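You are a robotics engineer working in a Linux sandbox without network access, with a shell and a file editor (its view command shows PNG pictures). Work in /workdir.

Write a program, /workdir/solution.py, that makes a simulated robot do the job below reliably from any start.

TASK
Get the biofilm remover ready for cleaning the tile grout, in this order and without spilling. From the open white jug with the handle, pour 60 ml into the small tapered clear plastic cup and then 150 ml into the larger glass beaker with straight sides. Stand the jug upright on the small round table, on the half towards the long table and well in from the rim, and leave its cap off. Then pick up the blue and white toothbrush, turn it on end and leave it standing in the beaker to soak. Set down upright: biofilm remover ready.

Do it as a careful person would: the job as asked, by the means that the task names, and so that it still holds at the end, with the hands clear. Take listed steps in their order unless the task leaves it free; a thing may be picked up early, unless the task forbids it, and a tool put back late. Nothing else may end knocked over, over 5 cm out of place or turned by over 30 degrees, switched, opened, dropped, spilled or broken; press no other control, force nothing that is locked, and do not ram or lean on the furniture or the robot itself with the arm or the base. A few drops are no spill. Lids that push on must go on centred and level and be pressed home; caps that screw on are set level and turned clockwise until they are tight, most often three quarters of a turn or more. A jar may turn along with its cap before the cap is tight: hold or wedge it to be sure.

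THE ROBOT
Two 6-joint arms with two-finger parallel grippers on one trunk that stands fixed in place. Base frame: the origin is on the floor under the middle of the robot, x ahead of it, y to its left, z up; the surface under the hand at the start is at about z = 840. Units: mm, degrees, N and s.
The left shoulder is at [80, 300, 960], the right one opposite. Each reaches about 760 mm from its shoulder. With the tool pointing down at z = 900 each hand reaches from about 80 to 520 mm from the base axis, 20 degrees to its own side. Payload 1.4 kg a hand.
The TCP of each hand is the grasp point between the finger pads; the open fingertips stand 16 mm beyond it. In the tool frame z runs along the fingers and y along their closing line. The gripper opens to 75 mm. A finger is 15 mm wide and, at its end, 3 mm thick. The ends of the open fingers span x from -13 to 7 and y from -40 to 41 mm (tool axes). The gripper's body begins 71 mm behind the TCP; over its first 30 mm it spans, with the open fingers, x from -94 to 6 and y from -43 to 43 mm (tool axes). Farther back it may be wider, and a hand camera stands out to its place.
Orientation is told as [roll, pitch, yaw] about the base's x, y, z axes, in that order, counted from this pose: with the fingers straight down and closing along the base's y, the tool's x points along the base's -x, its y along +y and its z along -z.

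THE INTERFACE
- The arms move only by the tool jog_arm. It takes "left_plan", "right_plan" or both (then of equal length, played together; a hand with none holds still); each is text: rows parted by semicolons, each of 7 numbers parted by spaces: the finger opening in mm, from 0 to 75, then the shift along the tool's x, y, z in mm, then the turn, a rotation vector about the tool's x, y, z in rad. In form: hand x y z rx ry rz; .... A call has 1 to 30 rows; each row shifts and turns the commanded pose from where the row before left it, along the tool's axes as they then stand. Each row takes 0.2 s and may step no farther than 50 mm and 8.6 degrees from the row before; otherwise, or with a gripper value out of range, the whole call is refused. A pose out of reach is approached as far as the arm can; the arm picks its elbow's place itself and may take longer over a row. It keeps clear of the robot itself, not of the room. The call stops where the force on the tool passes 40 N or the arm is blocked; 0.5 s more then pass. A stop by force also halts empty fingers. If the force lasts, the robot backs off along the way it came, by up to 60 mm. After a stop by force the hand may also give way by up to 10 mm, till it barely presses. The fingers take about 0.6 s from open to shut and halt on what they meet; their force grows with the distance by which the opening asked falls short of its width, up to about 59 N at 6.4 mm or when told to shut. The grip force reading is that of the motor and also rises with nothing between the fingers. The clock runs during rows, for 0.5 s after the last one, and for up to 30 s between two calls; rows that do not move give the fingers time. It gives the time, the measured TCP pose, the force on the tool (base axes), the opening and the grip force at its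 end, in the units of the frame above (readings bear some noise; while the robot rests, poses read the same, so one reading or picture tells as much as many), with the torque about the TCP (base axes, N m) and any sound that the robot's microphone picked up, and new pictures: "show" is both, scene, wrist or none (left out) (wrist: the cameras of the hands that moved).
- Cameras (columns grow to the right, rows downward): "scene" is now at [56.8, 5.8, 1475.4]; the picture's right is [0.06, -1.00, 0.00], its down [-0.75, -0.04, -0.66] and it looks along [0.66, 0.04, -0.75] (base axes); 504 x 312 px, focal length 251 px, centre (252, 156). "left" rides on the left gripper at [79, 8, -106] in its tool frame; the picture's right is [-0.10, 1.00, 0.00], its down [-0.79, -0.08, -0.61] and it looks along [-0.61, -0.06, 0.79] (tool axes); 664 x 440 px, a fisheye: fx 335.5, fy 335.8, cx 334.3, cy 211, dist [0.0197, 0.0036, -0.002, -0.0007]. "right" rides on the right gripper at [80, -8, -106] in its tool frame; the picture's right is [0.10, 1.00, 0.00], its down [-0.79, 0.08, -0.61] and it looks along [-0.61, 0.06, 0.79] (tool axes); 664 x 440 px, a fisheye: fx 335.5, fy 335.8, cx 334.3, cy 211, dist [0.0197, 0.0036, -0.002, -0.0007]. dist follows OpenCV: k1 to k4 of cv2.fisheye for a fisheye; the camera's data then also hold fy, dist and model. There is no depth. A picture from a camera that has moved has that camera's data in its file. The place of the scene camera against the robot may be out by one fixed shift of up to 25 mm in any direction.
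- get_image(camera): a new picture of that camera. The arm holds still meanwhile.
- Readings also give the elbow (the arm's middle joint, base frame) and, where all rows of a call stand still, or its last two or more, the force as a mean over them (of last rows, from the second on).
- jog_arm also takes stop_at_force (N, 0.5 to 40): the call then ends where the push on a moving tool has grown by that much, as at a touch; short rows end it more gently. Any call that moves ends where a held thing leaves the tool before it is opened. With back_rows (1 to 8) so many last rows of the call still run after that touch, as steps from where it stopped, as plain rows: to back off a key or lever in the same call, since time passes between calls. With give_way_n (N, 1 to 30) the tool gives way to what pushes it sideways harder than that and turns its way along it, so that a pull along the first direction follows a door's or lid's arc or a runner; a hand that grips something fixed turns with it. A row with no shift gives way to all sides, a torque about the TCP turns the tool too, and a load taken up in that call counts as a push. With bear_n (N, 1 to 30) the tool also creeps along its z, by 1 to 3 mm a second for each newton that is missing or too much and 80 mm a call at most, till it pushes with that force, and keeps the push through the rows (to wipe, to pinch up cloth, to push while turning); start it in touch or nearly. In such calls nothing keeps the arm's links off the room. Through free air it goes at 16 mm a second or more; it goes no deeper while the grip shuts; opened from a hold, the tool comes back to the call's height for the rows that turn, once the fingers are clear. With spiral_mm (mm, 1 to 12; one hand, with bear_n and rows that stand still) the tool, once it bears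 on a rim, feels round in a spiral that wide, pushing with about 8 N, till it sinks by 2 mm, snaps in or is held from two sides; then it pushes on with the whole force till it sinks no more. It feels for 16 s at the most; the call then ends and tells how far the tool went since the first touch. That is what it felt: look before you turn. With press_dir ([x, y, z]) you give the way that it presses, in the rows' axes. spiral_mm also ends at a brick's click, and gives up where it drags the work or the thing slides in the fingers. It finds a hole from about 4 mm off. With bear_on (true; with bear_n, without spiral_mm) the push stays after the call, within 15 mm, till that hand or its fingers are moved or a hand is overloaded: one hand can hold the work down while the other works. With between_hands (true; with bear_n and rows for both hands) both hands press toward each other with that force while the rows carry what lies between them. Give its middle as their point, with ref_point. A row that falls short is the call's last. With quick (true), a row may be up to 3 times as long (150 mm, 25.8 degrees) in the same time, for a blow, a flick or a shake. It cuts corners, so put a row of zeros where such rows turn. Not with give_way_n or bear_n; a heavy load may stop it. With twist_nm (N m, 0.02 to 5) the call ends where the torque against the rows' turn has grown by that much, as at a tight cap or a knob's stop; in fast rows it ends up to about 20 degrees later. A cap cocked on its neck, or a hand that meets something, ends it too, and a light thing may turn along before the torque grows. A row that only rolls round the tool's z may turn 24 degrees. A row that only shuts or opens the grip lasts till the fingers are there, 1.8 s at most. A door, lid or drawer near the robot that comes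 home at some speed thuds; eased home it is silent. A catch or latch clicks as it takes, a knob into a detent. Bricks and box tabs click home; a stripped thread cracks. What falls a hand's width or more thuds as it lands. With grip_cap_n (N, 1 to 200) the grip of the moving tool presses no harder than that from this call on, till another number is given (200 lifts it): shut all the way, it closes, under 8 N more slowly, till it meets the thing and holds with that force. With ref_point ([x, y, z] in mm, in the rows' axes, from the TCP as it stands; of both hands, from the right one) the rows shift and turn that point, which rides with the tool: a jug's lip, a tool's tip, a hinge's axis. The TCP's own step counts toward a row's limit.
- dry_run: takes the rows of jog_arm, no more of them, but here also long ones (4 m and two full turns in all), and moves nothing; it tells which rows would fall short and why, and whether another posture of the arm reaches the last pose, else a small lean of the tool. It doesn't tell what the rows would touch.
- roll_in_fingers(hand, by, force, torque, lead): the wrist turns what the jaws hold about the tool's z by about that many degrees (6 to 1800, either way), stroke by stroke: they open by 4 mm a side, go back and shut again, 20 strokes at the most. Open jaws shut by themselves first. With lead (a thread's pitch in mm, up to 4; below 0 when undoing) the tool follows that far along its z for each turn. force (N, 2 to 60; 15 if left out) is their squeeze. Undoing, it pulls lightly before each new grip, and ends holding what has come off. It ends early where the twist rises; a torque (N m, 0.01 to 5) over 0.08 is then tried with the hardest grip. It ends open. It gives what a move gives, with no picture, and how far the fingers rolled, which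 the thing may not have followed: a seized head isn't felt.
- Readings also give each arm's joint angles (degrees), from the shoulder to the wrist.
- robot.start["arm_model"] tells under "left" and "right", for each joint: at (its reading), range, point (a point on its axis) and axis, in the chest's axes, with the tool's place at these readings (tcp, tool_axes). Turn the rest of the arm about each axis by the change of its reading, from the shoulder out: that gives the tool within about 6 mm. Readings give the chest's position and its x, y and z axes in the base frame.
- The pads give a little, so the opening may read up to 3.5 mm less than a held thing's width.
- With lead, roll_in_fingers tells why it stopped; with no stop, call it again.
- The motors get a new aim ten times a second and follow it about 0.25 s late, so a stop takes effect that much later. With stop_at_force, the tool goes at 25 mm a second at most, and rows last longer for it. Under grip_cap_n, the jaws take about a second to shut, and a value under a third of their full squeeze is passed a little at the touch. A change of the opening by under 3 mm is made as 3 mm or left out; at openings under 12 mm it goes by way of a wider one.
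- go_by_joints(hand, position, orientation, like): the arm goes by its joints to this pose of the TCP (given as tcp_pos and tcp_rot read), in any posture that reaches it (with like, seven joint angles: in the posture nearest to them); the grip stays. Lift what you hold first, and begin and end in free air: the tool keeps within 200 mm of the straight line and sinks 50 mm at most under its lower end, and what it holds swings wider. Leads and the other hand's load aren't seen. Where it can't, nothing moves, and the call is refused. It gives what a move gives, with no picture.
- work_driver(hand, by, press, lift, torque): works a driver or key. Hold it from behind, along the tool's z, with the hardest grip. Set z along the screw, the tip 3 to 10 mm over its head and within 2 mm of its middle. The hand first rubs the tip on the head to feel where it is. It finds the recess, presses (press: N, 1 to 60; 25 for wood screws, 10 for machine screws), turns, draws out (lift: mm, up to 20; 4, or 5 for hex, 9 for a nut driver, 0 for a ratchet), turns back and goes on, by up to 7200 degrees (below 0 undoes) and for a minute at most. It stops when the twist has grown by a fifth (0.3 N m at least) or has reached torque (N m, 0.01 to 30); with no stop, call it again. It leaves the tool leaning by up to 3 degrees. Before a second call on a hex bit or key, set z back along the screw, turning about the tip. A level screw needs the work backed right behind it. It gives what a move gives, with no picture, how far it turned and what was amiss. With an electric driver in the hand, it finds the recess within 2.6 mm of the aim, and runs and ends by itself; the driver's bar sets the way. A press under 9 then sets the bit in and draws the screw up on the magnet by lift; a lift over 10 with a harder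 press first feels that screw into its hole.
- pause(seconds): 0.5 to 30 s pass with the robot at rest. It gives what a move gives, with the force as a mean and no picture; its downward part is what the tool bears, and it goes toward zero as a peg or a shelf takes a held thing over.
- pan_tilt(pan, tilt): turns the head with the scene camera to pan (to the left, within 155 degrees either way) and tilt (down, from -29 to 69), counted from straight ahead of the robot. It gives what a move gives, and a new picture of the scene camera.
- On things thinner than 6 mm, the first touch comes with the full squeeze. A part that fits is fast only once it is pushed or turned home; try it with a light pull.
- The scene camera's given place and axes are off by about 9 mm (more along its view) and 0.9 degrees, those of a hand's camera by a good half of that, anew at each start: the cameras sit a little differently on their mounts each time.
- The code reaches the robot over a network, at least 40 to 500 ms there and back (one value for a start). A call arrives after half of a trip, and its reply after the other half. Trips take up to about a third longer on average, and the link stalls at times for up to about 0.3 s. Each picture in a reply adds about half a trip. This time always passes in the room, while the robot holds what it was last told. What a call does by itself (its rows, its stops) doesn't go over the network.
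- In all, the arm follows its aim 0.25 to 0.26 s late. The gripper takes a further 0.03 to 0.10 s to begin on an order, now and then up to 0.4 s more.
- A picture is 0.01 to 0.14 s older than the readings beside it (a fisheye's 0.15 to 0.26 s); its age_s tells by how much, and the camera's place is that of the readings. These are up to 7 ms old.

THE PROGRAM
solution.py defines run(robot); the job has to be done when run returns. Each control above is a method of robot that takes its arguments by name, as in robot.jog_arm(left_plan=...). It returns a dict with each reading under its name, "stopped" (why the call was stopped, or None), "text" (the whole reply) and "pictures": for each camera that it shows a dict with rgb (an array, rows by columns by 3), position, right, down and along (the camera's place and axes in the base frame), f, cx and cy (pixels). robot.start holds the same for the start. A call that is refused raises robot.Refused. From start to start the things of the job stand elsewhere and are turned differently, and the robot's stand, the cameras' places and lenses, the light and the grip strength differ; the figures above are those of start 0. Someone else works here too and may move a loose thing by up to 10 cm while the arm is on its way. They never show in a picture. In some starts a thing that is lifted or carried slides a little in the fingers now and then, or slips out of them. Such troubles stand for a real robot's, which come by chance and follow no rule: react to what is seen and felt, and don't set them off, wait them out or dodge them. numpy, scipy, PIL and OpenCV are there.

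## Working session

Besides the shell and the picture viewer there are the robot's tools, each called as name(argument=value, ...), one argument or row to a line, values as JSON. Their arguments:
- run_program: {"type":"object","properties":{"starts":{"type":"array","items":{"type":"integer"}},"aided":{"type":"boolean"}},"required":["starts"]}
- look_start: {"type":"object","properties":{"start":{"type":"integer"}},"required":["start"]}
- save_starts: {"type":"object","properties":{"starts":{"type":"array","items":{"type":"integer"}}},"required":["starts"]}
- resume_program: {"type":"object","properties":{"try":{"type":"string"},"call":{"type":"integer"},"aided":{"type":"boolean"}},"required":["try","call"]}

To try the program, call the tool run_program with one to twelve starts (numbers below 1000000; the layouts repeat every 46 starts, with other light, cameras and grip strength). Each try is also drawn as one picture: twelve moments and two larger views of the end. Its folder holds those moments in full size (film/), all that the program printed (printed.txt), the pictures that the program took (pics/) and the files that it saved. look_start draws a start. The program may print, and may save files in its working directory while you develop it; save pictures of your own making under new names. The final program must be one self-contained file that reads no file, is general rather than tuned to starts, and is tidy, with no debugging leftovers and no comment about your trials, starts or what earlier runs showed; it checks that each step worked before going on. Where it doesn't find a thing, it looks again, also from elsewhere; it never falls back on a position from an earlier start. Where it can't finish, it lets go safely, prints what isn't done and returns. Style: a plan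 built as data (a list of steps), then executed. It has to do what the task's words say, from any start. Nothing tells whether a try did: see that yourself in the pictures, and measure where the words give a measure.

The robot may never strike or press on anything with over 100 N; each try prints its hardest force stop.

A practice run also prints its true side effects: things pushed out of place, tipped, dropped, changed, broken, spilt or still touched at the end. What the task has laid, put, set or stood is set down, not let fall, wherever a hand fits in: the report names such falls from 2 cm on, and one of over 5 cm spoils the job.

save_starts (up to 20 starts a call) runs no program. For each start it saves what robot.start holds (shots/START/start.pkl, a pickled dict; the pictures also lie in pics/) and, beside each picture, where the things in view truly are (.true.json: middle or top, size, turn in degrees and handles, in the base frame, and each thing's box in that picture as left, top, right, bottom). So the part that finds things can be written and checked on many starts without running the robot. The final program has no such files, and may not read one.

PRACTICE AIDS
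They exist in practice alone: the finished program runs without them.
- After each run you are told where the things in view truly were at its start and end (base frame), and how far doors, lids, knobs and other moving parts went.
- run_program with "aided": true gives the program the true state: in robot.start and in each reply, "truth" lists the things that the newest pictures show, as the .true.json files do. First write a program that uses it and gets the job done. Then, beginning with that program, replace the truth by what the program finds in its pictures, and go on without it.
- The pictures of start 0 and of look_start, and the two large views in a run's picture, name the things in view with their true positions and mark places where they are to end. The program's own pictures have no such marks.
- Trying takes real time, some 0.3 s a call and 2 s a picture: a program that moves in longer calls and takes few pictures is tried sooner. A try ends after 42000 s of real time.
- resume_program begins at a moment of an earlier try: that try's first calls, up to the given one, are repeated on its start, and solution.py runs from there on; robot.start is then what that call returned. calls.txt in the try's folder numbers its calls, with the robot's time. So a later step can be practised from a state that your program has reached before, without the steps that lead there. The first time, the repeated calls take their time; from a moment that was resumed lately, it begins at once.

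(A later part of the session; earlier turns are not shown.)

```bash
cd /workdir; sed -n 305,322p src/g_job.py; cat src/e_plan.py
```

```text
            if way:
                return self.carry(way, False)
        raise Trouble('there is no way back from the pour')

    def way_to(self, site, stance):
        """Stances that take the jug to a tilted one, upright for as long as there is room."""
        start = self.stance(stance.side)
        legs = [site.carry(start, beside(stance)), site.carry(beside(stance), stance)]
        if all(legs):
            return legs[0][:-1] + [max(legs[0][-1], legs[1][0], key=lambda s: s.lip[2])] + legs[1][1:]
        return site.carry(start, stance)

    def misses(self, view, name, least):
        """Whether a picture that should show a vessel in its place does not."""
        glimpse = Glimpse(view, THINGS[name], self.places[name])
        return (glimpse.share > 0.4 and in_sight(view, name, self.places) > 0.6
                and nudge(view, glimpse, self.places[name], 5.0)[1] < least)



# ---------------------------------------------------------------- planning: free moves and looks

PARK = {'left': (np.array([300.0, 380.0, 1030.0]), aim(15, 80)),
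        'right': (np.array([250.0, -520.0, 1030.0]), aim(-48, 80))}


def joint_line(hand, start, goal):
    """Poses, each a short step from the last, on the way along which all joints turn evenly."""
    first, last = joints(hand, start)[0], joints(hand, goal)[0]
    coarse = [chain(hand, q)[0] for q in np.linspace(first, last, 9)]
    steps = max(max(np.linalg.norm(b[0] - a[0]) / 36, np.linalg.norm(turn_of(a[1].T @ b[1])) / 6.5)
                for a, b in zip(coarse, coarse[1:]))
    return [chain(hand, q)[0] for q in np.linspace(first, last, int(8 * steps) + 2)[1:]]


def plan_travel(hand, start, goal, posts, other, carried=np.zeros((0, 3))):
    """Poses of a way that keeps the arm and what it carries off the table, the posts and the other arm."""
    tree = cKDTree(other)

    def clearance(pose):
        cloud = np.vstack([arm_cloud(hand, pose), place(pose, carried)])
        return min(room(cloud, posts), cloud[:, 2].min() - TABLE,
                   tree.query(cloud, distance_upper_bound=60)[0].min() - 15)

    def drawn_in(pose, back, up):
        return shifted(pose, up * UP + back * towards(bearing(ARM_BASE[hand] - pose[0])))

    def leg(a, b):
        key = id(a), id(b)
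        if key not in legs:
            way = joint_line(hand, a, b)
            legs[key] = way, min(map(clearance, way))
        return legs[key]

    detours = ((0, 60), (50, 50), (110, 30), (50, 140), (150, 110), (220, 60))
    firsts, lasts = ([[]] + [[pose] for pose in (drawn_in(end, *detour) for detour in detours) if ease(hand, pose) > 3]
                     for end in (start, goal))
    halfway = (joints(hand, start)[0] + joints(hand, goal)[0]) / 2 + [0, -10, -10, 0, 0, 0]
    scattered = [chain(hand, q)[0] for q in halfway + np.random.default_rng(0).normal(0, 20, (24, 6))]
    middles = [[], [PARK[hand]]] + [[pose] for pose in scattered if ease(hand, pose) > 3 and clearance(pose) > 40]
    routes = sorted(([start] + first + middle + last + [goal] for first in firsts for middle in middles for last in lasts),
                    key=lambda stops: sum(50 + np.linalg.norm(b[0] - a[0]) for a, b in zip(stops, stops[1:])))
    wanted, best, legs = min(25.0, clearance(start) - 2, clearance(goal) - 2), (0.0, None), {}
    for stops in routes:
        ways, rooms = zip(*(leg(a, b) for a, b in zip(stops, stops[1:])))
        if min(rooms) >= wanted:
            return sum(ways, [])
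        best = max(best, (min(rooms), sum(ways, [])), key=lambda one: one[0])
    if best[1] is None:
        raise Trouble('the %s arm has no clear way' % hand)
    return best[1]


def camera_at(hand, spot, azimuth, dip):
    """Tool pose that puts the hand's camera on a spot."""
    rot = aim(azimuth, dip)
    return spot - rot @ CAMERA_ON_TOOL[hand], rot


def plan_look(hand, target, azimuth, distance, slope, posts):
    """A pose whose camera sees a point from as near as may be to an azimuth, a distance and a slope."""
    options = [(abs(aside) + farther / 3 + 1.5 * abs(steeper) + 0.6 * abs(askew), aside, farther, steeper, askew)
               for aside in range(-60, 61, 10) for farther in range(0, 301, 25)
               for steeper in (-16, -8, 0, 8) for askew in (-20, 0, 20)]
    for _, aside, farther, steeper, askew in sorted(options):
        sight = aim(azimuth + aside, slope + steeper)[:, 2]
        pose = camera_at(hand, target - (distance + farther) * sight, azimuth + aside + askew, slope + steeper + 27)
        if ease(hand, pose) > 12:
            cloud = arm_cloud(hand, pose)
            if min(room(cloud, posts), cloud[:, 2].min() - TABLE) > 40:
                return pose
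    raise Trouble('the %s hand has no place to look from' % hand)


# ---------------------------------------------------------------- planning: taking the jug

def body_grip(depth, dip):
    """The tool in the jug's frame, across the body from behind, so far ahead of the jug's back."""
    return np.array([depth - 63.5, 0.0, 122.0 - 0.9 * dip]), aim(0, dip)


BODY_GRIPS = [body_grip(depth, dip) for depth in (46, 37) for dip in (13, 0)]


def neck_grip(azimuth, dip):
    return NECK - 7 * UP - 3 * towards(azimuth), aim(azimuth, dip)


def approach(jug, grip):
    """The tool well behind the jug and a little high, just behind it, and in the grip."""
    pose, outside = compose(jug, grip), grip[0][0] + 63.5 + 16
    return [shifted(pose, high * UP - back * jug[1][:, 0]) for back, high in ((outside + 42, 28), (outside + 14, 3), (0, 0))]


def can_take(jug, grip, posts, spare=12.0):
    """Whether the right hand can go in and out behind the jug, and lift it."""
    poses = approach(jug, grip)
    return (min(ease('right', pose) for pose in poses + [shifted(poses[-1], 70 * UP)]) > spare
            and min(room(place(pose, HAND_CLOUD), posts) for pose in poses) > spare - 2)


def plan_twist(jug, body, posts, table):
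    """One stroke that turns the standing jug by its neck towards where a body grip can take it.

    It is given as a grip and the jug's poses; None if the neck is out of reach.
    """
    heading, best = heading_of(jug), (np.inf, None)
    slides = [np.zeros(3)] + [far * towards(way) for far in (12, 24) for way in range(0, 360, 45)]

    def handy(pose):
        return (ease('right', pose) > 14 and ease('right', backed(pose, 50)) > 6
                and room(place(pose, HAND_CLOUD), posts) > 20)

    grips = [(max(0.0, 50 - abs(abs(azimuth) - 90)) * weight + 5 * (dip < 30), neck_grip(azimuth, dip))
             for dip, weight in ((38, 0.3), (28, 0.7)) for azimuth in range(-170, 181, 10)]
    grips = [(awkward, grip) for awkward, grip in grips if handy(compose(jug, grip))]
    for sense in (-1, 1):
        good = [can_take((jug[0], rz(heading + sense * angle)), body, posts) for angle in range(0, 360, 4)]
        need = 4 * max(range(4, 90), key=lambda k: sum(good[k - 3:k + 4]) - k / 90)
        for slide in slides:
            way = [(jug[0] + slide * min(1.0, angle / min(need, 50)), rz(heading + sense * angle))
                   for angle in np.linspace(0, need, need // 7 + 2)]
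            feet = np.vstack([place(pose, JUG_FOOT) for pose in way[1:]])
            cost = (8 * max(0.0, 16 - min(room(feet, posts), inside(table, feet).min())) + np.linalg.norm(slide)
                    + 0.3 * need + 30 * (not can_take(way[-1], body, posts)))
            for awkward, grip in grips:
                if cost + awkward < best[0]:
                    count = next((k for k, pose in enumerate(way) if not handy(compose(pose, grip))), len(way))
                    left = need * (len(way) - count) / (len(way) - 1)
                    if count > 2:
                        best = min(best, (cost + awkward + left + 15 * (left > 15), (grip, way[:count])), key=lambda one: one[0])
    return best[1]


def plan_stand(grip, posts, table, brush):
    """Poses for the jug on the small table's half towards the long table, the best first.

    They keep away from the rim and from other things, and leave the hand room to take the toothbrush.
    """
    spots = place(table, block((-36, 170), (-150, 150), (0, 0), 12)[::2])
    others = [post for post in posts if post[3] > 30]
    grips = [g for g in UPENDING_GRIPS + MOVING_GRIPS if first_grip(brush, [g], others, 10) is not None][:6:5]
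    hands = [place(compose(brush, g), hand_cloud(BRUSH_OPENING)) for g in grips]
    found = []
    for spot in spots[inside(table, spots) > 95]:
        ahead = place(invert(table), spot)[0]
        for heading in radial(spot) + np.arange(-70, 81, 10):
            jug = (spot, rz(heading))
            foot = place(jug, JUG_FOOT)
            free, rim = room(foot, posts), inside(table, foot).min()
            if free > 10 and rim > 45:
                handy = max([room(hand, posts_of('jug', jug)) for hand in hands], default=30.0)
                found.append((0.15 * max(0, 32 - free) ** 2 + max(0, 15 - ahead) + max(0, -ahead) + max(0, 22 - handy)
                              + 0.3 * max(0, 95 - rim) + 0.1 * abs(heading - radial(spot)), jug))
    return (jug for _, jug in sorted(found, key=lambda one: one[0]) if can_take(jug, grip, posts))


# ---------------------------------------------------------------- planning: the pours

LIP_GAP, LIP_AHEAD = 26.0, 2.0


class Stance:
    """The jug by the place of its lip, its heading, the side that it tips to (from the spout) and its tilt."""

    def __init__(self, lip, heading, side, tilt):
        self.lip, self.heading, self.side, self.tilt = np.array(lip, float), heading, side, tilt

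    def but(self, **changes):
        return Stance(**{**vars(self), **changes})

    def toward(self, other, share):
        return Stance(**{k: v + share * (getattr(other, k) - v) for k, v in vars(self).items()})

    def pose(self):
        rot = rz(self.heading + self.side) @ ry(self.tilt) @ rz(-self.side)
        return self.lip - rot @ lip_on_jug(self.side), rot

    def raised(self, by):
        return self.but(lip=self.lip + by * UP)


def lip_on_jug(side):
    return NECK + NECK_RADIUS * towards(side)


def upright(jug, side):
    """The stance of an upright jug."""
    return Stance(place(jug, lip_on_jug(side)), heading_of(jug), side, 0.0)


def beside(stance):
    """The upright jug where a tilted one has its body."""
    return upright((on_table(place(stance.pose(), [0, 0, 70])), rz(stance.heading)), stance.side)


class Site:
    """What the held jug has to keep clear of: the low things, which it is lifted over, and the pail."""

    def __init__(self, places, grip):
        self.grip, self.cloud = grip, np.vstack([JUG_CLOUD, place(grip, HAND_CLOUD)])
        self.pail = places['pail'][0]
        self.low = [post for name in places if name not in ('pail', 'jug') for post in posts_of(name, places[name])]

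    def spare(self, stance):
        return ease('right', compose(stance.pose(), self.grip))

    def free(self, stance):
        return THINGS['pail'].room(place(stance.pose(), self.cloud) - self.pail)

    def cleared(self, stance, margin):
        """A stance raised to clear the low things by a margin, which grows with the distance from the lip."""
        points = place(stance.pose(), self.cloud)
        margins = margin + 0.055 * np.linalg.norm(points - stance.lip, axis=1)
        return stance.raised(max(0.0, lift(points, self.low, margins, margins)))

    def carry(self, start, goal):
        """Stances from one to another, lifted so that the whole way between them is clear; None if there is none."""
        legs = int(max(np.linalg.norm((goal.lip - start.lip)[:2]) / 90, abs(goal.heading - start.heading) / 25,
                       abs(goal.tilt - start.tilt) / 22)) + 1
        wanted = min(12.0, self.free(start) - 3, self.free(goal) - 3)
        for detour in (0, 30, 60, 90, 120):
            fine = []
            for share in np.linspace(0, 1, 4 * legs + 1):
                stance = start.toward(goal, share)
                stance = stance.but(lip=stance.lip - detour * math.sin(math.pi * share) * towards(radial(stance.lip)))
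                fine.append(stance.raised(TABLE - place(stance.pose(), self.cloud)[:, 2].min()))
            lifts = [max(38.0, lift(place(stance.pose(), self.cloud), self.low, 22.0, 28.0)) for stance in fine]
            way = [fine[k].raised(max(lifts[max(0, k - 4):k + 5])) for k in range(0, len(fine), 4)]
            between = [way[k // 4].toward(way[min(legs, k // 4 + 1)], k % 4 / 4) for k in range(1, len(fine))]
            if min(map(self.free, between)) > max(wanted, 0) and min(map(self.spare, way)) > 0:
                return way
        return None


class Pour:
    """A way of pouring: the lip stays over the middle of a vessel, as low as the jug and the hand allow."""

    def __init__(self, site, name, spot, heading, side):
        self.site, self.name, self.spot, self.heading, self.side = site, name, spot, heading, side
        self.onset = float(np.interp(side, [20, 40, 60, 80, 100], [55.5, 59.2, 65.3, 72.9, 79.7]))
        self.ml_a_degree = float(np.interp(side, [20, 60, 90], [36, 30, 28]))
        self.onset += (name == 'beaker') * 60 / self.ml_a_degree
        self.lip = on_table(spot, THINGS[name].height + LIP_GAP) + LIP_AHEAD * towards(heading + side)
        self.lip = max((self.at(self.onset + more).lip for more in (2, 8)), key=lambda lip: lip[2])

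    def at(self, tilt):
        margin = np.interp(self.onset - tilt, [0, 30], [7, 15])
        return self.site.cleared(Stance(self.lip, self.heading, self.side, tilt), margin)

    def poised(self):
        """Half tilted and a little high, where the holding hand's camera sees the vessel too."""
        stance = self.at(44.0)
        return stance.raised(max(0.0, self.lip[2] + 25 - stance.lip[2]))

    def stances(self):
        return [self.poised()] + [self.at(self.onset + more) for more in (-9, 2, 8)]


def plan_pours(site, name, vessel, short=0.0):
    """Cost and way of the pours that clear everything, the lowest and roomiest first.

    Where the arm cannot bring the lip over the vessel's middle, the pours fall a little short of it.
    """
    ahead, found = radial(vessel), []
    others = [post for post in site.low if np.hypot(*(post[:2] - vessel[:2])) > 20]
    for side in range(30, 101, 5):
        for heading in ahead + np.arange(-51, 45, 3):
            rough = Stance(on_table(vessel, 115), heading, side, 48 + 0.3 * side)
            if site.spare(rough) > -8 and site.free(rough) > -15:
                pour = Pour(site, name, vessel, heading, side)
                stances = pour.stances()[1:]
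                spare, free = min(map(site.spare, stances)), min(map(site.free, stances))
                if spare > 0 and free > 3:
                    slack = min(room(place(stance.pose(), site.cloud), others) for stance in stances)
                    found.append((pour.lip[2] - TABLE + 0.3 * abs(90 - side) + 0.1 * abs(heading - ahead) + 8 * short
                                  + (max(0, 20 - free) ** 2 + max(0, 16 - spare) ** 2) / 8 + max(0, 28 - slack) ** 2 / 16, pour))
    if not found and short < 12:
        return plan_pours(site, name, vessel - 4 * towards(ahead - 30), short + 4)
    return sorted(found, key=lambda one: one[0])


def plan_watch(vessel, busy, posts, as_read):
    """A pose for the left hand from which it sees into a vessel (x, y, radius, height) against the bare table.

    The hand and its line of sight keep clear of the busy points.
    """
    tree, foot = cKDTree(busy), on_table(vessel)
    others = [post for post in posts if np.hypot(post[0] - vessel[0], post[1] - vessel[1]) > 1]
    options = []
    for azimuth in range(80, 205, 5):
        marks = foot + block((-0.8 * vessel[2],) * 2, (-15, 15), (0.2 * vessel[3], 0.55 * vessel[3]))[::2] @ rz(azimuth).T
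        for height in (110, 135, 160, 185, 210):
            for distance in range(200, 480, 12):
                eye = foot + distance * towards(azimuth) + height * UP
                dip = math.degrees(math.atan2(height, distance - vessel[2])) + 7
                poses = [camera_at('left', eye, azimuth + 180 + askew, dip) for askew in (0, -7, 7)]
                pose = next((pose for pose in poses if ease('left', as_read(pose)) > 12), None)
                if pose is not None:
                    rays = eye + (marks - eye)[:, None] * np.linspace(0.1, 1.5, 30)[:, None]
                    hits = within(rays, others)
                    hidden = tree.query(rays[:, :16].reshape(-1, 3), distance_upper_bound=16)[0].min() < 15
                    options.append((math.hypot(distance, height) + 4 * max(0, 42 - dip) + 300 * hidden
                                    + 130 * hits[:, :19].any(1).mean() + 150 * hits[:, 19:].any(1).mean(), pose))
    for _, pose in sorted(options, key=lambda one: one[0]):
        cloud = arm_cloud('left', pose)
        if room(cloud, posts) > 25 and tree.query(cloud, distance_upper_bound=45)[0].min() > 40:
            return pose
    raise Trouble('the left hand has no place to watch from')


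# ---------------------------------------------------------------- planning: the toothbrush

def brush_grip(along, azimuth, dip, lean=0.0):
    """The tool in the toothbrush's frame, on the blue grip, with the fingertips just on the table."""
    rot = rx(lean) @ aim(azimuth, dip)
    tips = np.array([[7.0, 0.0, 16.0], [-13.0, 0.0, 16.0]]) @ rot.T
    return np.array([along, 0.0, 0.0]) - tips[np.argmin(tips[:, 2])], rot


# With the first grips the hand can stand the brush head down; with the others it can only move it on the table.
UPENDING_GRIPS = [brush_grip(-42, 180, dip, lean) for lean in (0, 7, -7, 13, -13) for dip in (98, 91)]
MOVING_GRIPS = [brush_grip(along, azimuth, dip) for dip in (62, 55, 48, 41, 34) for along in (-28, -10)
                for azimuth in (180, 0)]


def first_grip(brush, grips, posts, spare):
    """The first of the grips with which the right hand can come down on the toothbrush and lift it."""
    for grip in grips:
        pose = compose(brush, grip)
        if (ease('right', pose) > spare and ease('right', shifted(pose, 45 * UP)) > spare / 2
                and room(place(pose, hand_cloud(BRUSH_OPENING)), posts) > 8):
            return grip
    return None


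def plan_relay(grip, posts, table):
    """A place to lay the held toothbrush from which it can be taken with an upending grip."""
    spots = place(table, block((-340, 200), (-240, 240), (0, 0), 20)[::2])
    spots = spots[(inside(table, spots) > 30) & (np.linalg.norm((spots - ARM_BASE['right'])[:, :2], axis=1) < 580)]
    found = []
    for spot in spots:
        for heading in range(0, 360, 15):
            brush = (spot, rz(heading))
            cloud = place(brush, BRUSH_CLOUD)
            free = min(room(cloud, posts), inside(table, cloud).min())
            if free > 25 and first_grip(brush, [grip], posts, 16) is not None:
                for rank, second in enumerate(UPENDING_GRIPS[::2]):
                    if first_grip(brush, [second], posts, 16) is not None:
                        spare = min(ease('right', compose(brush, g)) for g in (grip, second))
                        found.append((5 * rank + max(0, 40 - spare) + 0.5 * max(0, 55 - free), brush))
                        break
    if not found:
        raise Trouble('there is no place to lay the toothbrush for a new grip')
    return min(found, key=lambda one: one[0])[1]


def head_down(tip, azimuth, lean):
    """The toothbrush's pose with the tip of its head at a point, its handle leaning along an azimuth."""
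    rot = rz(azimuth) @ ry(90 + lean) @ rx(180)
    return tip - rot @ BRUSH_TIP, rot


def plan_dip(beaker, grip, posts):
    """The azimuth from which the hand has most room to lower the toothbrush into the beaker."""
    found = []
    for azimuth in radial(beaker) + np.arange(-50, 51, 5):
        poses = [compose(head_down(beaker + high * UP, azimuth, lean), grip)
                 for high, lean in ((120, 0), (50, 0), (0, 0), (0, 10))]
        poses.append(shifted(poses[-1], -70 * towards(azimuth)))
        spare = min(ease('right', pose) for pose in poses)
        free = min(room(place(pose, hand_cloud(BRUSH_OPENING)), posts) for pose in poses)
        found.append((min(spare, 25) + min(free, 35) - 100 * (min(spare, free) < 4), azimuth))
    value, azimuth = max(found)
    if value < 0:
        raise Trouble('the hand cannot reach over the beaker')
    return azimuth
```

```bash
cd /workdir; cat src/d_things.py
```

```text
# ---------------------------------------------------------------- the things and how they look

def tube(path, radius, step=7.0):
    """Samples (point, direction, radius) along a line of points."""
    path, samples = np.array(path, float), []
    for a, b in zip(path, path[1:]):
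        count = max(1, round(np.linalg.norm(b - a) / step))
        samples += [np.r_[a + (b - a) * (k + 0.5) / count, unit(b - a), radius] for k in range(count)]
    return np.array(samples)


def loop(points, step=7.0):
    """Samples (point, direction) round a closed line."""
    return tube(np.vstack([points, points[:1]]), 0.0, step)[:, :6]


def flanks(samples, eye):
    """The two edges that a tube shows to an eye, as samples and their outward normals."""
    normals = unit(np.cross(samples[:, 3:6], samples[:, :3] - eye))
    normals = np.vstack([normals, -normals])
    samples = np.vstack([samples, samples])
    return np.hstack([samples[:, :3] + normals * samples[:, 6:], samples[:, 3:6]]), normals


def cone_sides(eye, x, low, high, step=7.0):
    """The two side edges of an upright round thing between two (radius, z)."""
    off = eye[:2] - [x, 0]
    slope = (high[0] - low[0]) / (high[1] - low[1])
    spread = math.degrees(math.acos(np.clip((low[0] + slope * (eye[2] - low[1])) / np.linalg.norm(off), -1, 1)))
    ways = [towards(bearing(off) + side * spread) for side in (-1, 1)]
    return np.vstack([tube([r * way + [x, 0, z] for r, z in (low, high)], 0.0, step) for way in ways])[:, :6]


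def facing(samples, eye):
    """Those samples of an anticlockwise level loop that are on the near side."""
    return samples[np.sum(np.cross(samples[:, 3:6], UP) * (eye - samples[:, :3]), axis=1) > 0]


def silhouette(parts, eye, step=9.0):
    """Samples (point, direction) along the outer edge that convex parts, together, show to an eye."""
    ahead = parts[0].mean(0) - eye
    aside = unit(np.cross(UP, ahead))
    axes = np.array([aside, np.cross(unit(ahead), aside), unit(ahead)]).T

    def flat(points):
        local = (points - eye) @ axes
        return (local[:, :2] / np.maximum(local[:, 2:], 5.0) * np.linalg.norm(ahead)).astype(np.float32)

    hulls = [part[cv2.convexHull(flat(part), returnPoints=False)[:, 0]] for part in parts]
    hulls, samples = [np.vstack([hull, hull[:1]]) for hull in hulls], []
    for hull in hulls:
        run = np.r_[0, np.cumsum(np.linalg.norm(np.diff(flat(hull), axis=0), axis=1))]
        before, after = (np.array([np.interp(np.arange(1, run[-1] - 1, step) + off, run, axis) for axis in hull.T]).T
                         for off in (-0.5, 0.5))
        points, free = (before + after) / 2, np.ones(len(before), bool)
        for corners in (flat(other) for other in hulls if other is not hull):
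            sides, offs = unit(np.diff(corners, axis=0)), flat(points)[:, None] - corners[:-1]
            free &= np.any(sides[:, 0] * offs[..., 1] - sides[:, 1] * offs[..., 0] < -0.3, axis=1)
        samples.append(np.c_[points, unit(after - before)][free])
    return np.vstack(samples)


class Thing:
    """A shape: its edges and colour marks as an eye sees them, and the posts (x, radius, height) that bound it."""
    round, coloured, posts, sure, weight, step = True, False, (), 0.3, 1.0, 7.0

    def outline(self, eye):
        return np.zeros((0, 6))

    def marks(self, eye):
        return []


class Vessel(Thing):
    """A clear round vessel; its rim and foot both show all round."""
    sure, step = 0.2, 4.0

    def __init__(self, foot, rim, height, wall, floor):
        self.foot, self.radius, self.height, self.wall, self.floor = foot, rim, height, wall, floor
        self.rim, self.base = loop(ring(rim, height, count=32)), loop(ring(foot, 1.0, count=20))
        self.posts = [(0, rim + 1.5, height)]

    def outline(self, eye):
        sides = cone_sides(eye, 0, (self.foot, 2), (self.radius - 0.8, self.height - 2), 4.5)
        return np.vstack([self.rim, self.base, sides])

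    def marks(self, eye):
        return [('red', np.vstack([ring(self.foot / 2, 0, count=4), [[0, 0, self.height / 3]]]), -0.15)]

    def inner(self, z):
        return self.foot + (self.radius - 0.8 - self.foot) * z / self.height - self.wall

    def volume(self, z):
        low, high = self.inner(self.floor), self.inner(z)
        return np.pi * (z - self.floor) * (low * low + low * high + high * high) / 3000


class Pail(Thing):
    posts, sure, step = [(0, 116, 190)], 0.42, 12.0
    lid, base = loop(ring(106, 188.5, count=48), 14), loop(ring(89, 1, count=40), 14)
    bands = np.vstack([loop(ring(radius, z, count=48), 14) for radius, z in ((106, 156), (102, 137))])

    def outline(self, eye):
        top = self.lid if eye[2] > 210 else facing(self.lid, eye)
        return np.vstack([top, facing(self.bands, eye), facing(self.base, eye),
                          cone_sides(eye, 0, (90, 4), (99, 128), 10)])

    def marks(self, eye):
        return [('pale', np.vstack([ring(90, 182), ring(80, 110), ring(75, 15)]), 0.3)]

    def room(self, points):
        """Least distance from the tapering pail of points in its frame."""
        radius = np.interp(points[:, 2], [0, 125, 150], [90, 100, 108])
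        return np.min(np.maximum(np.hypot(points[:, 0], points[:, 1]) - radius, points[:, 2] - 190))


class Cap(Thing):
    posts, sure, weight = [(0, 22, 22)], 0.35, 0.5

    def marks(self, eye):
        return [('yellow', np.vstack([ring(17, 21), ring(8, 21)]), 0.7), ('yellow', ring(32, 16), -0.7)]


class Jug(Thing):
    round, posts, sure, step = False, [(-34, 37, 190), (0, 34, 190), (34, 37, 196)], 0.55, 12.0
    mouth = loop(ring(NECK_RADIUS - 1.5, NECK[2], NECK[0], 20))
    label = loop(np.array([(-54, 31.2, 31), (54, 31.2, 31), (54, 31.2, 73), (-54, 31.2, 73)]), 12)
    solid = np.vstack([rounded(6, z)[::2] for z in (12, 70, 135)] + [ring(9, 182, NECK[0], 6)])

    def __init__(self):
        profile = ((6.3, 0), (1.8, 1.8), (0, 6.3), (0, 132.5), (0.8, 137.3), (3.1, 141.6), (6.7, 144.7), (11, 146.4))
        body = np.vstack([rounded(inset, z, 32) for inset, z in profile] + [ring(21.6, 166.7, NECK[0], 24)])
        neck = np.vstack([ring(NECK_RADIUS, z, NECK[0], 32) for z in (164, NECK[2])])
        joint = np.vstack([ring(radius, side * y) for radius, y in ((7.1, 8.6), (4.6, 10.6)) for side in (-1, 1)])
        handle = [(-54.3, 0, 140), (-53.3, 0, 175), (-44.7, 0, 183.4), (-5, 0, 183.4), (10, 0, 165)]
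        self.parts = [body, neck] + [np.vstack([joint[:, [0, 2, 1]] + end for end in ends])
                                     for ends in zip(handle, handle[1:])]

    def outline(self, eye):
        parts = [silhouette(self.parts, eye)]
        if eye[2] - NECK[2] > 0.12 * np.linalg.norm(eye):
            parts.append(self.mouth)
        if eye[1] - 32 > 0.25 * np.linalg.norm(eye):
            parts.append(self.label)
        return np.vstack(parts)

    def marks(self, eye):
        side = 32 * np.sign(eye[1])
        label = [('green', block((-45, 45), (side, side), (38, 64), 30), 0.1 * np.sign(side))]
        return [('red', self.solid, -0.5), ('pale', self.solid, 0.25)] + label * int(abs(eye[1]) > 32 + 0.3 * abs(eye[0]))


class Brush(Thing):
    """The toothbrush's frame lies on the table under its middle, with x towards the head."""
    round, coloured, posts, sure, weight = False, True, [(x, 11, 17) for x in range(-85, 86, 17)], 0.7, 0.5
    shaft = np.vstack([tube([(-88, 0, 4.5), (-10, 0, 4.5)], 6.3), tube([(10, 0, 3.5), (60, 0, 3.5)], 3.8)])

    def outline(self, eye):
        return flanks(self.shaft, eye)[0]

    def marks(self, eye):
        def line(a, b):
            return block((a, b), (0, 0), (7, 7), 4)[::4]

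        white = np.vstack([line(-92, -76), line(3, 19)])
        return [('blue', line(-71, -2), 0.6), ('blue', white, -0.3), ('red', line(25, 90), -0.3),
                ('blue', block((-60, -10), (-17, 17), (2, 2), 40), -0.4)]


class Glimpse(Thing):
    """As much of a thing as a picture would show, were the thing at a pose; `share` is how much that is."""

    def __init__(self, view, thing, pose):
        eye = place(invert(pose), view.pose[0])
        outline = thing.outline(eye)
        shown = lookup(view.open, view.project(place(pose, outline[:, :3]))) > 0.9
        self.shown, self.share = outline[shown], shown.mean()
        self.colours = thing.marks(eye) if thing.coloured else []

    def outline(self, eye):
        return self.shown

    def marks(self, eye):
        return self.colours


THINGS = {'pail': Pail(), 'jug': Jug(), 'brush': Brush(), 'cap': Cap(),
          'beaker': Vessel(34.5, 35.5, 95.0, 1.5, 2.0), 'cup': Vessel(22.0, 29.5, 68.0, 0.8, 1.5)}


def posts_of(name, pose):
    return [(*place(pose, [x, 0, 0])[:2], radius, height) for x, radius, height in THINGS[name].posts]


# ---------------------------------------------------------------- finding things

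def likeness(view, thing, positions, rotations, sigma, alike=False):
    """How well a picture shows a thing in each of many poses; `alike` if the poses differ only a little."""
    eyes = np.einsum('nji,nj->ni', rotations, view.pose[0] - positions)
    sides = np.zeros(len(eyes)) if alike else np.round(np.arctan2(eyes[:, 1], eyes[:, 0]) * 5)
    origins, axes = (positions - view.pose[0]) @ view.pose[1], rotations.transpose(0, 2, 1) @ view.pose[1]
    origins, axes, scores = origins.astype(np.float32), axes.astype(np.float32), np.zeros(len(eyes))
    for side in np.unique(sides):
        chosen = np.nonzero(sides == side)[0]
        eye = np.median(eyes[chosen], axis=0)
        outline, marks = thing.outline(eye).astype(np.float32), thing.marks(eye)
        for part in np.array_split(chosen, len(chosen) // 3000 + 1):
            if len(outline):
                points = origins[part, None] + outline[:, :3] @ axes[part]
                uv = view.pixels(points)
                way = unit(view.pixels(points + outline[:, 3:] @ axes[part]) - uv)
                edges = lookup(view.edges(sigma), uv)
                scores[part] += np.mean(edges[..., 0] * (way[..., 1] ** 2 - way[..., 0] ** 2)
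                                        - edges[..., 1] * 2 * way[..., 0] * way[..., 1], axis=1)
            for colour, points, weight in marks:
                uv = view.pixels(origins[part, None] + points.astype(np.float32) @ axes[part])
                scores[part] += weight * np.mean(lookup(view.field(colour), uv) * lookup(view.open, uv), axis=1)
    return scores


def standing(sets):
    """Poses on the table from rows of x, y and heading."""
    return np.c_[sets[:, :2], np.full(len(sets), TABLE)], turn(sets[:, 2:3] * UP)


def sharpness(view, position, step):
    """The blur of the edges, in pixels, that suits a search in steps of so many mm."""
    pixels = 0.45 * step * view.focal[0] / np.linalg.norm(position - view.pose[0])
    return min((1.0, 1.5, 2.2, 3.2, 4.5), key=lambda sigma: abs(sigma - pixels))


def search(views, thing, spots, headings, step):
    """The pose on the table, from among spots and headings, that the pictures show best, and its score."""
    middle = on_table(spots.mean(0))

    def score(sets, step, alike=False):
        total = 0.0
        for view in views:
            if thing.round:
                off = view.pose[0][:2] - sets[:, :2]
                sets = np.c_[sets[:, :2], np.degrees(np.arctan2(off[:, 1], off[:, 0]))]
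            total = total + likeness(view, thing, *standing(sets), sharpness(view, middle, step), alike)
        return total / len(views)

    sets = np.vstack([np.c_[spots[:, :2], np.full(len(spots), heading)] for heading in headings])
    scores, found = score(sets, step), []
    for _ in range(5):
        best = sets[np.argmax(scores)]
        scores[(np.hypot(*(sets - best)[:, :2].T) < 2.5 * step) & (np.abs(wrap(sets[:, 2] - best[2])) < 35)] = -9
        best = refine(lambda s: score(s, step, True), best, (step / 2, step / 2, 6), 3, 80)[0]
        found.append(refine(lambda s: score(s, 0, True), best, (step / 4, step / 4, 3), 5, 80))
    best, value = max(found, key=lambda one: one[1])
    return (on_table(best), rz(best[2])), value


def locate(view, thing, pose, point, doubt, lean):
    """The pose near a given one that one picture shows best, and its score.

    A point of the thing may be off by `doubt` along the thing's axes, and the thing turned about it by `lean`.
    """
    spread, glimpse = np.r_[np.broadcast_to(doubt, 3), np.broadcast_to(lean, 3)], Glimpse(view, thing, pose)
    if len(glimpse.shown) < 12:
        return pose, 0.0

    def poses(sets):
        turns = turn(sets[:, 3:])
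        return place(pose, point + sets[:, :3] - turns @ point), pose[1] @ turns

    def score(sets, step):
        sigma = sharpness(view, place(pose, point), step)
        return likeness(view, glimpse, *poses(sets), sigma, True) - 0.006 * np.square(sets / spread).sum(1)

    step, found = spread[:3].max() / 2, []
    sets = np.random.default_rng(0).standard_normal((2500, 6)) * spread * [1.3, 1.3, 1.3, 0.7, 0.7, 0.7]
    scores = score(sets, step)
    for _ in range(5):
        best = sets[np.argmax(scores)]
        scores[np.linalg.norm((sets - best)[:, :3], axis=1) < 1.5 * step] = -9
        best = refine(lambda s: score(s, step), best, spread / 2.5, 4, 120)[0]
        found.append(refine(lambda s: score(s, 0), best, spread / 6, 7, 120))
    best = max(found, key=lambda one: one[1])[0]
    glimpse = Glimpse(view, thing, [part[0] for part in poses(best[None])])
    best, value = refine(lambda s: score(s, 0), best, spread / 10, 6, 120)
    return tuple(part[0] for part in poses(best[None])), value


def nudge(view, thing, pose, doubt):
    """The pose on the table, a few mm from a given one, that a picture shows best, and its score."""
    def score(sets, step):
        far = np.square((sets[:, :2] - pose[0][:2]) / doubt).sum(1)
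        return likeness(view, thing, *standing(sets), sharpness(view, pose[0], step), True) - 0.006 * far

    best = np.r_[pose[0][:2], heading_of(pose)]
    for step, spread in ((doubt, doubt), (0, doubt / 3)):
        best, value = refine(lambda s: score(s, step), best, (spread, spread, 0.01 if thing.round else spread / 2), 4, 96)
    return (on_table(best), rz(best[2])), value


def fuse(sightings, doubt):
    """The shift that agrees best with sightings (shift, line of sight, doubt across it, doubt along it)."""
    weight, total = np.eye(3) / doubt ** 2, np.zeros(3)
    for shift, sight, across, along in sightings:
        deep = np.outer(unit(sight), unit(sight))
        one = (np.eye(3) - deep) / across ** 2 + deep / along ** 2
        weight, total = weight + one, total + one @ shift
    return np.linalg.solve(weight, total)


def in_sight(view, name, places):
    """The share of a thing that lies in a picture and is not hidden by the jug or the pail."""
    points = place(places[name], [(x, 0, k * high) for x, _, high in THINGS[name].posts for k in (0.05, 0.5, 0.95)])
    solid = [post for other in {'jug', 'pail'} & set(places) - {name} for post in posts_of(other, places[other])]
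    rays = view.pose[0] + (points - view.pose[0])[:, None] * np.linspace(0, 0.92, 40)[:, None]
    return np.mean((lookup(view.open, view.project(points)) > 0.5) & ~within(rays, solid).any(1))


def match(view, places, sets, spread):
    """The camera's pose with which its picture fits the known things best, and the score of the fit.

    The search starts from rows of a turn about the camera's pivot and a shift, each of about `spread`.
    """
    names, spread = [name for name in places if in_sight(view, name, places) > 0.3], np.array(spread) + 1e-3

    def score(sets, step):
        total, back = -0.02 * np.square(sets / spread).sum(1), turn(-sets[:, :3])
        for name in names:
            position, rot = places[name]
            positions = view.pivot + np.einsum('nij,nj->ni', back, position - view.pivot - sets[:, 3:])
            total += THINGS[name].weight * likeness(view, THINGS[name], positions, back @ rot,
                                                    sharpness(view, position, step), True)
        return total

    best = sets[np.argmax(score(sets, 8))]
    for step, share in ((8, 0.4), (4, 0.2)):
        best, value = refine(lambda s: score(s, step), best, share * spread, 4, 96)
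    return (view.pivot + turn(best[:3]) @ (view.pose[0] - view.pivot) + best[3:], turn(best[:3]) @ view.pose[1]), value


def match_level(view, places):
    """Like match, for a camera that is only out along the table."""
    shifts = block((-40, 40), (-40, 40), (0, 0), 5)[::2]
    return match(view, places, np.c_[0 * shifts, shifts], (0, 0, 0, 15, 15, 0))


def register(view, table, places):
    """Sets a camera's pose right by the planks and the known things; returns how well each of the two then fits."""
    start, levelled = view.pose, plank_poses(view, table, 3.5)
    swings = block((-9, 9), (-9, 9), (0, 0), 0.9)[::2] @ np.array([start[1][:, 0], UP, UP])
    pose, value = match(view, places, np.c_[swings, 0 * swings], (3.5, 3.5, 3.5, 10, 10, 7))
    fits = [(start, 0.0, 0.0)]
    if value > 0.7:
        view.pose = pose
        fits.append((pose, 0.0, value))
        levelled += plank_poses(view, table, 1.5)
    for view.pose, flat in levelled:
        pose, value = match_level(view, places)
        fits.append((pose if value > 0.6 else view.pose, flat, value))
    view.pose, flat, value = max(fits, key=lambda fit: 0.7 * fit[1] ** 2 + max(fit[2], 0.6))
    return flat, value


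def find_table(view):
    """The small table's pose from the scene camera: a red oval that runs into the long table at one end."""
    red = blur(view.field('red'), 1.5)
    rim = ring(1.0, 0.0, count=48) * np.r_[OVAL, 0]
    free = rim[rim[:, 0] < 0.4 * OVAL[0]]
    outward = unit(free / np.r_[OVAL, 1] ** 2)
    beyond = block((LONG_TABLE_EDGE + 100, LONG_TABLE_EDGE + 400), (0, 500), (0, 0), 150)

    def score(sets, band):
        positions, rotations = standing(sets)

        def redness(points):
            return lookup(red, view.project(positions[:, None] + points @ rotations.transpose(0, 2, 1))).mean(1)

        return (redness(free - band * outward) - redness(free + band * outward - 22 * UP)
                + 0.3 * redness(0.6 * rim) + 0.3 * redness(beyond))

    sets = block((350, 1100), (-700, 500), (0, 0), 35)[::2]
    sets = np.vstack([sets + [0, 0, heading] for heading in range(0, 360, 20)])
    best = refine(lambda s: score(s, 25), sets[np.argmax(score(sets, 35))], (25, 25, 12))[0]
    table = (on_table(best), rz(best[2]))
    table = (table[0], rz(plank_heading(view, table) - PLANK_SKEW))
    view.pose = next((pose for pose, _ in plank_poses(view, table, 1.2)), view.pose)
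    best, value = refine(lambda s: score(np.c_[s, np.full(len(s), bearing(table[1][:, 0]))], 9), best[:2], (15, 15))
    return (on_table(best), table[1]), value
```

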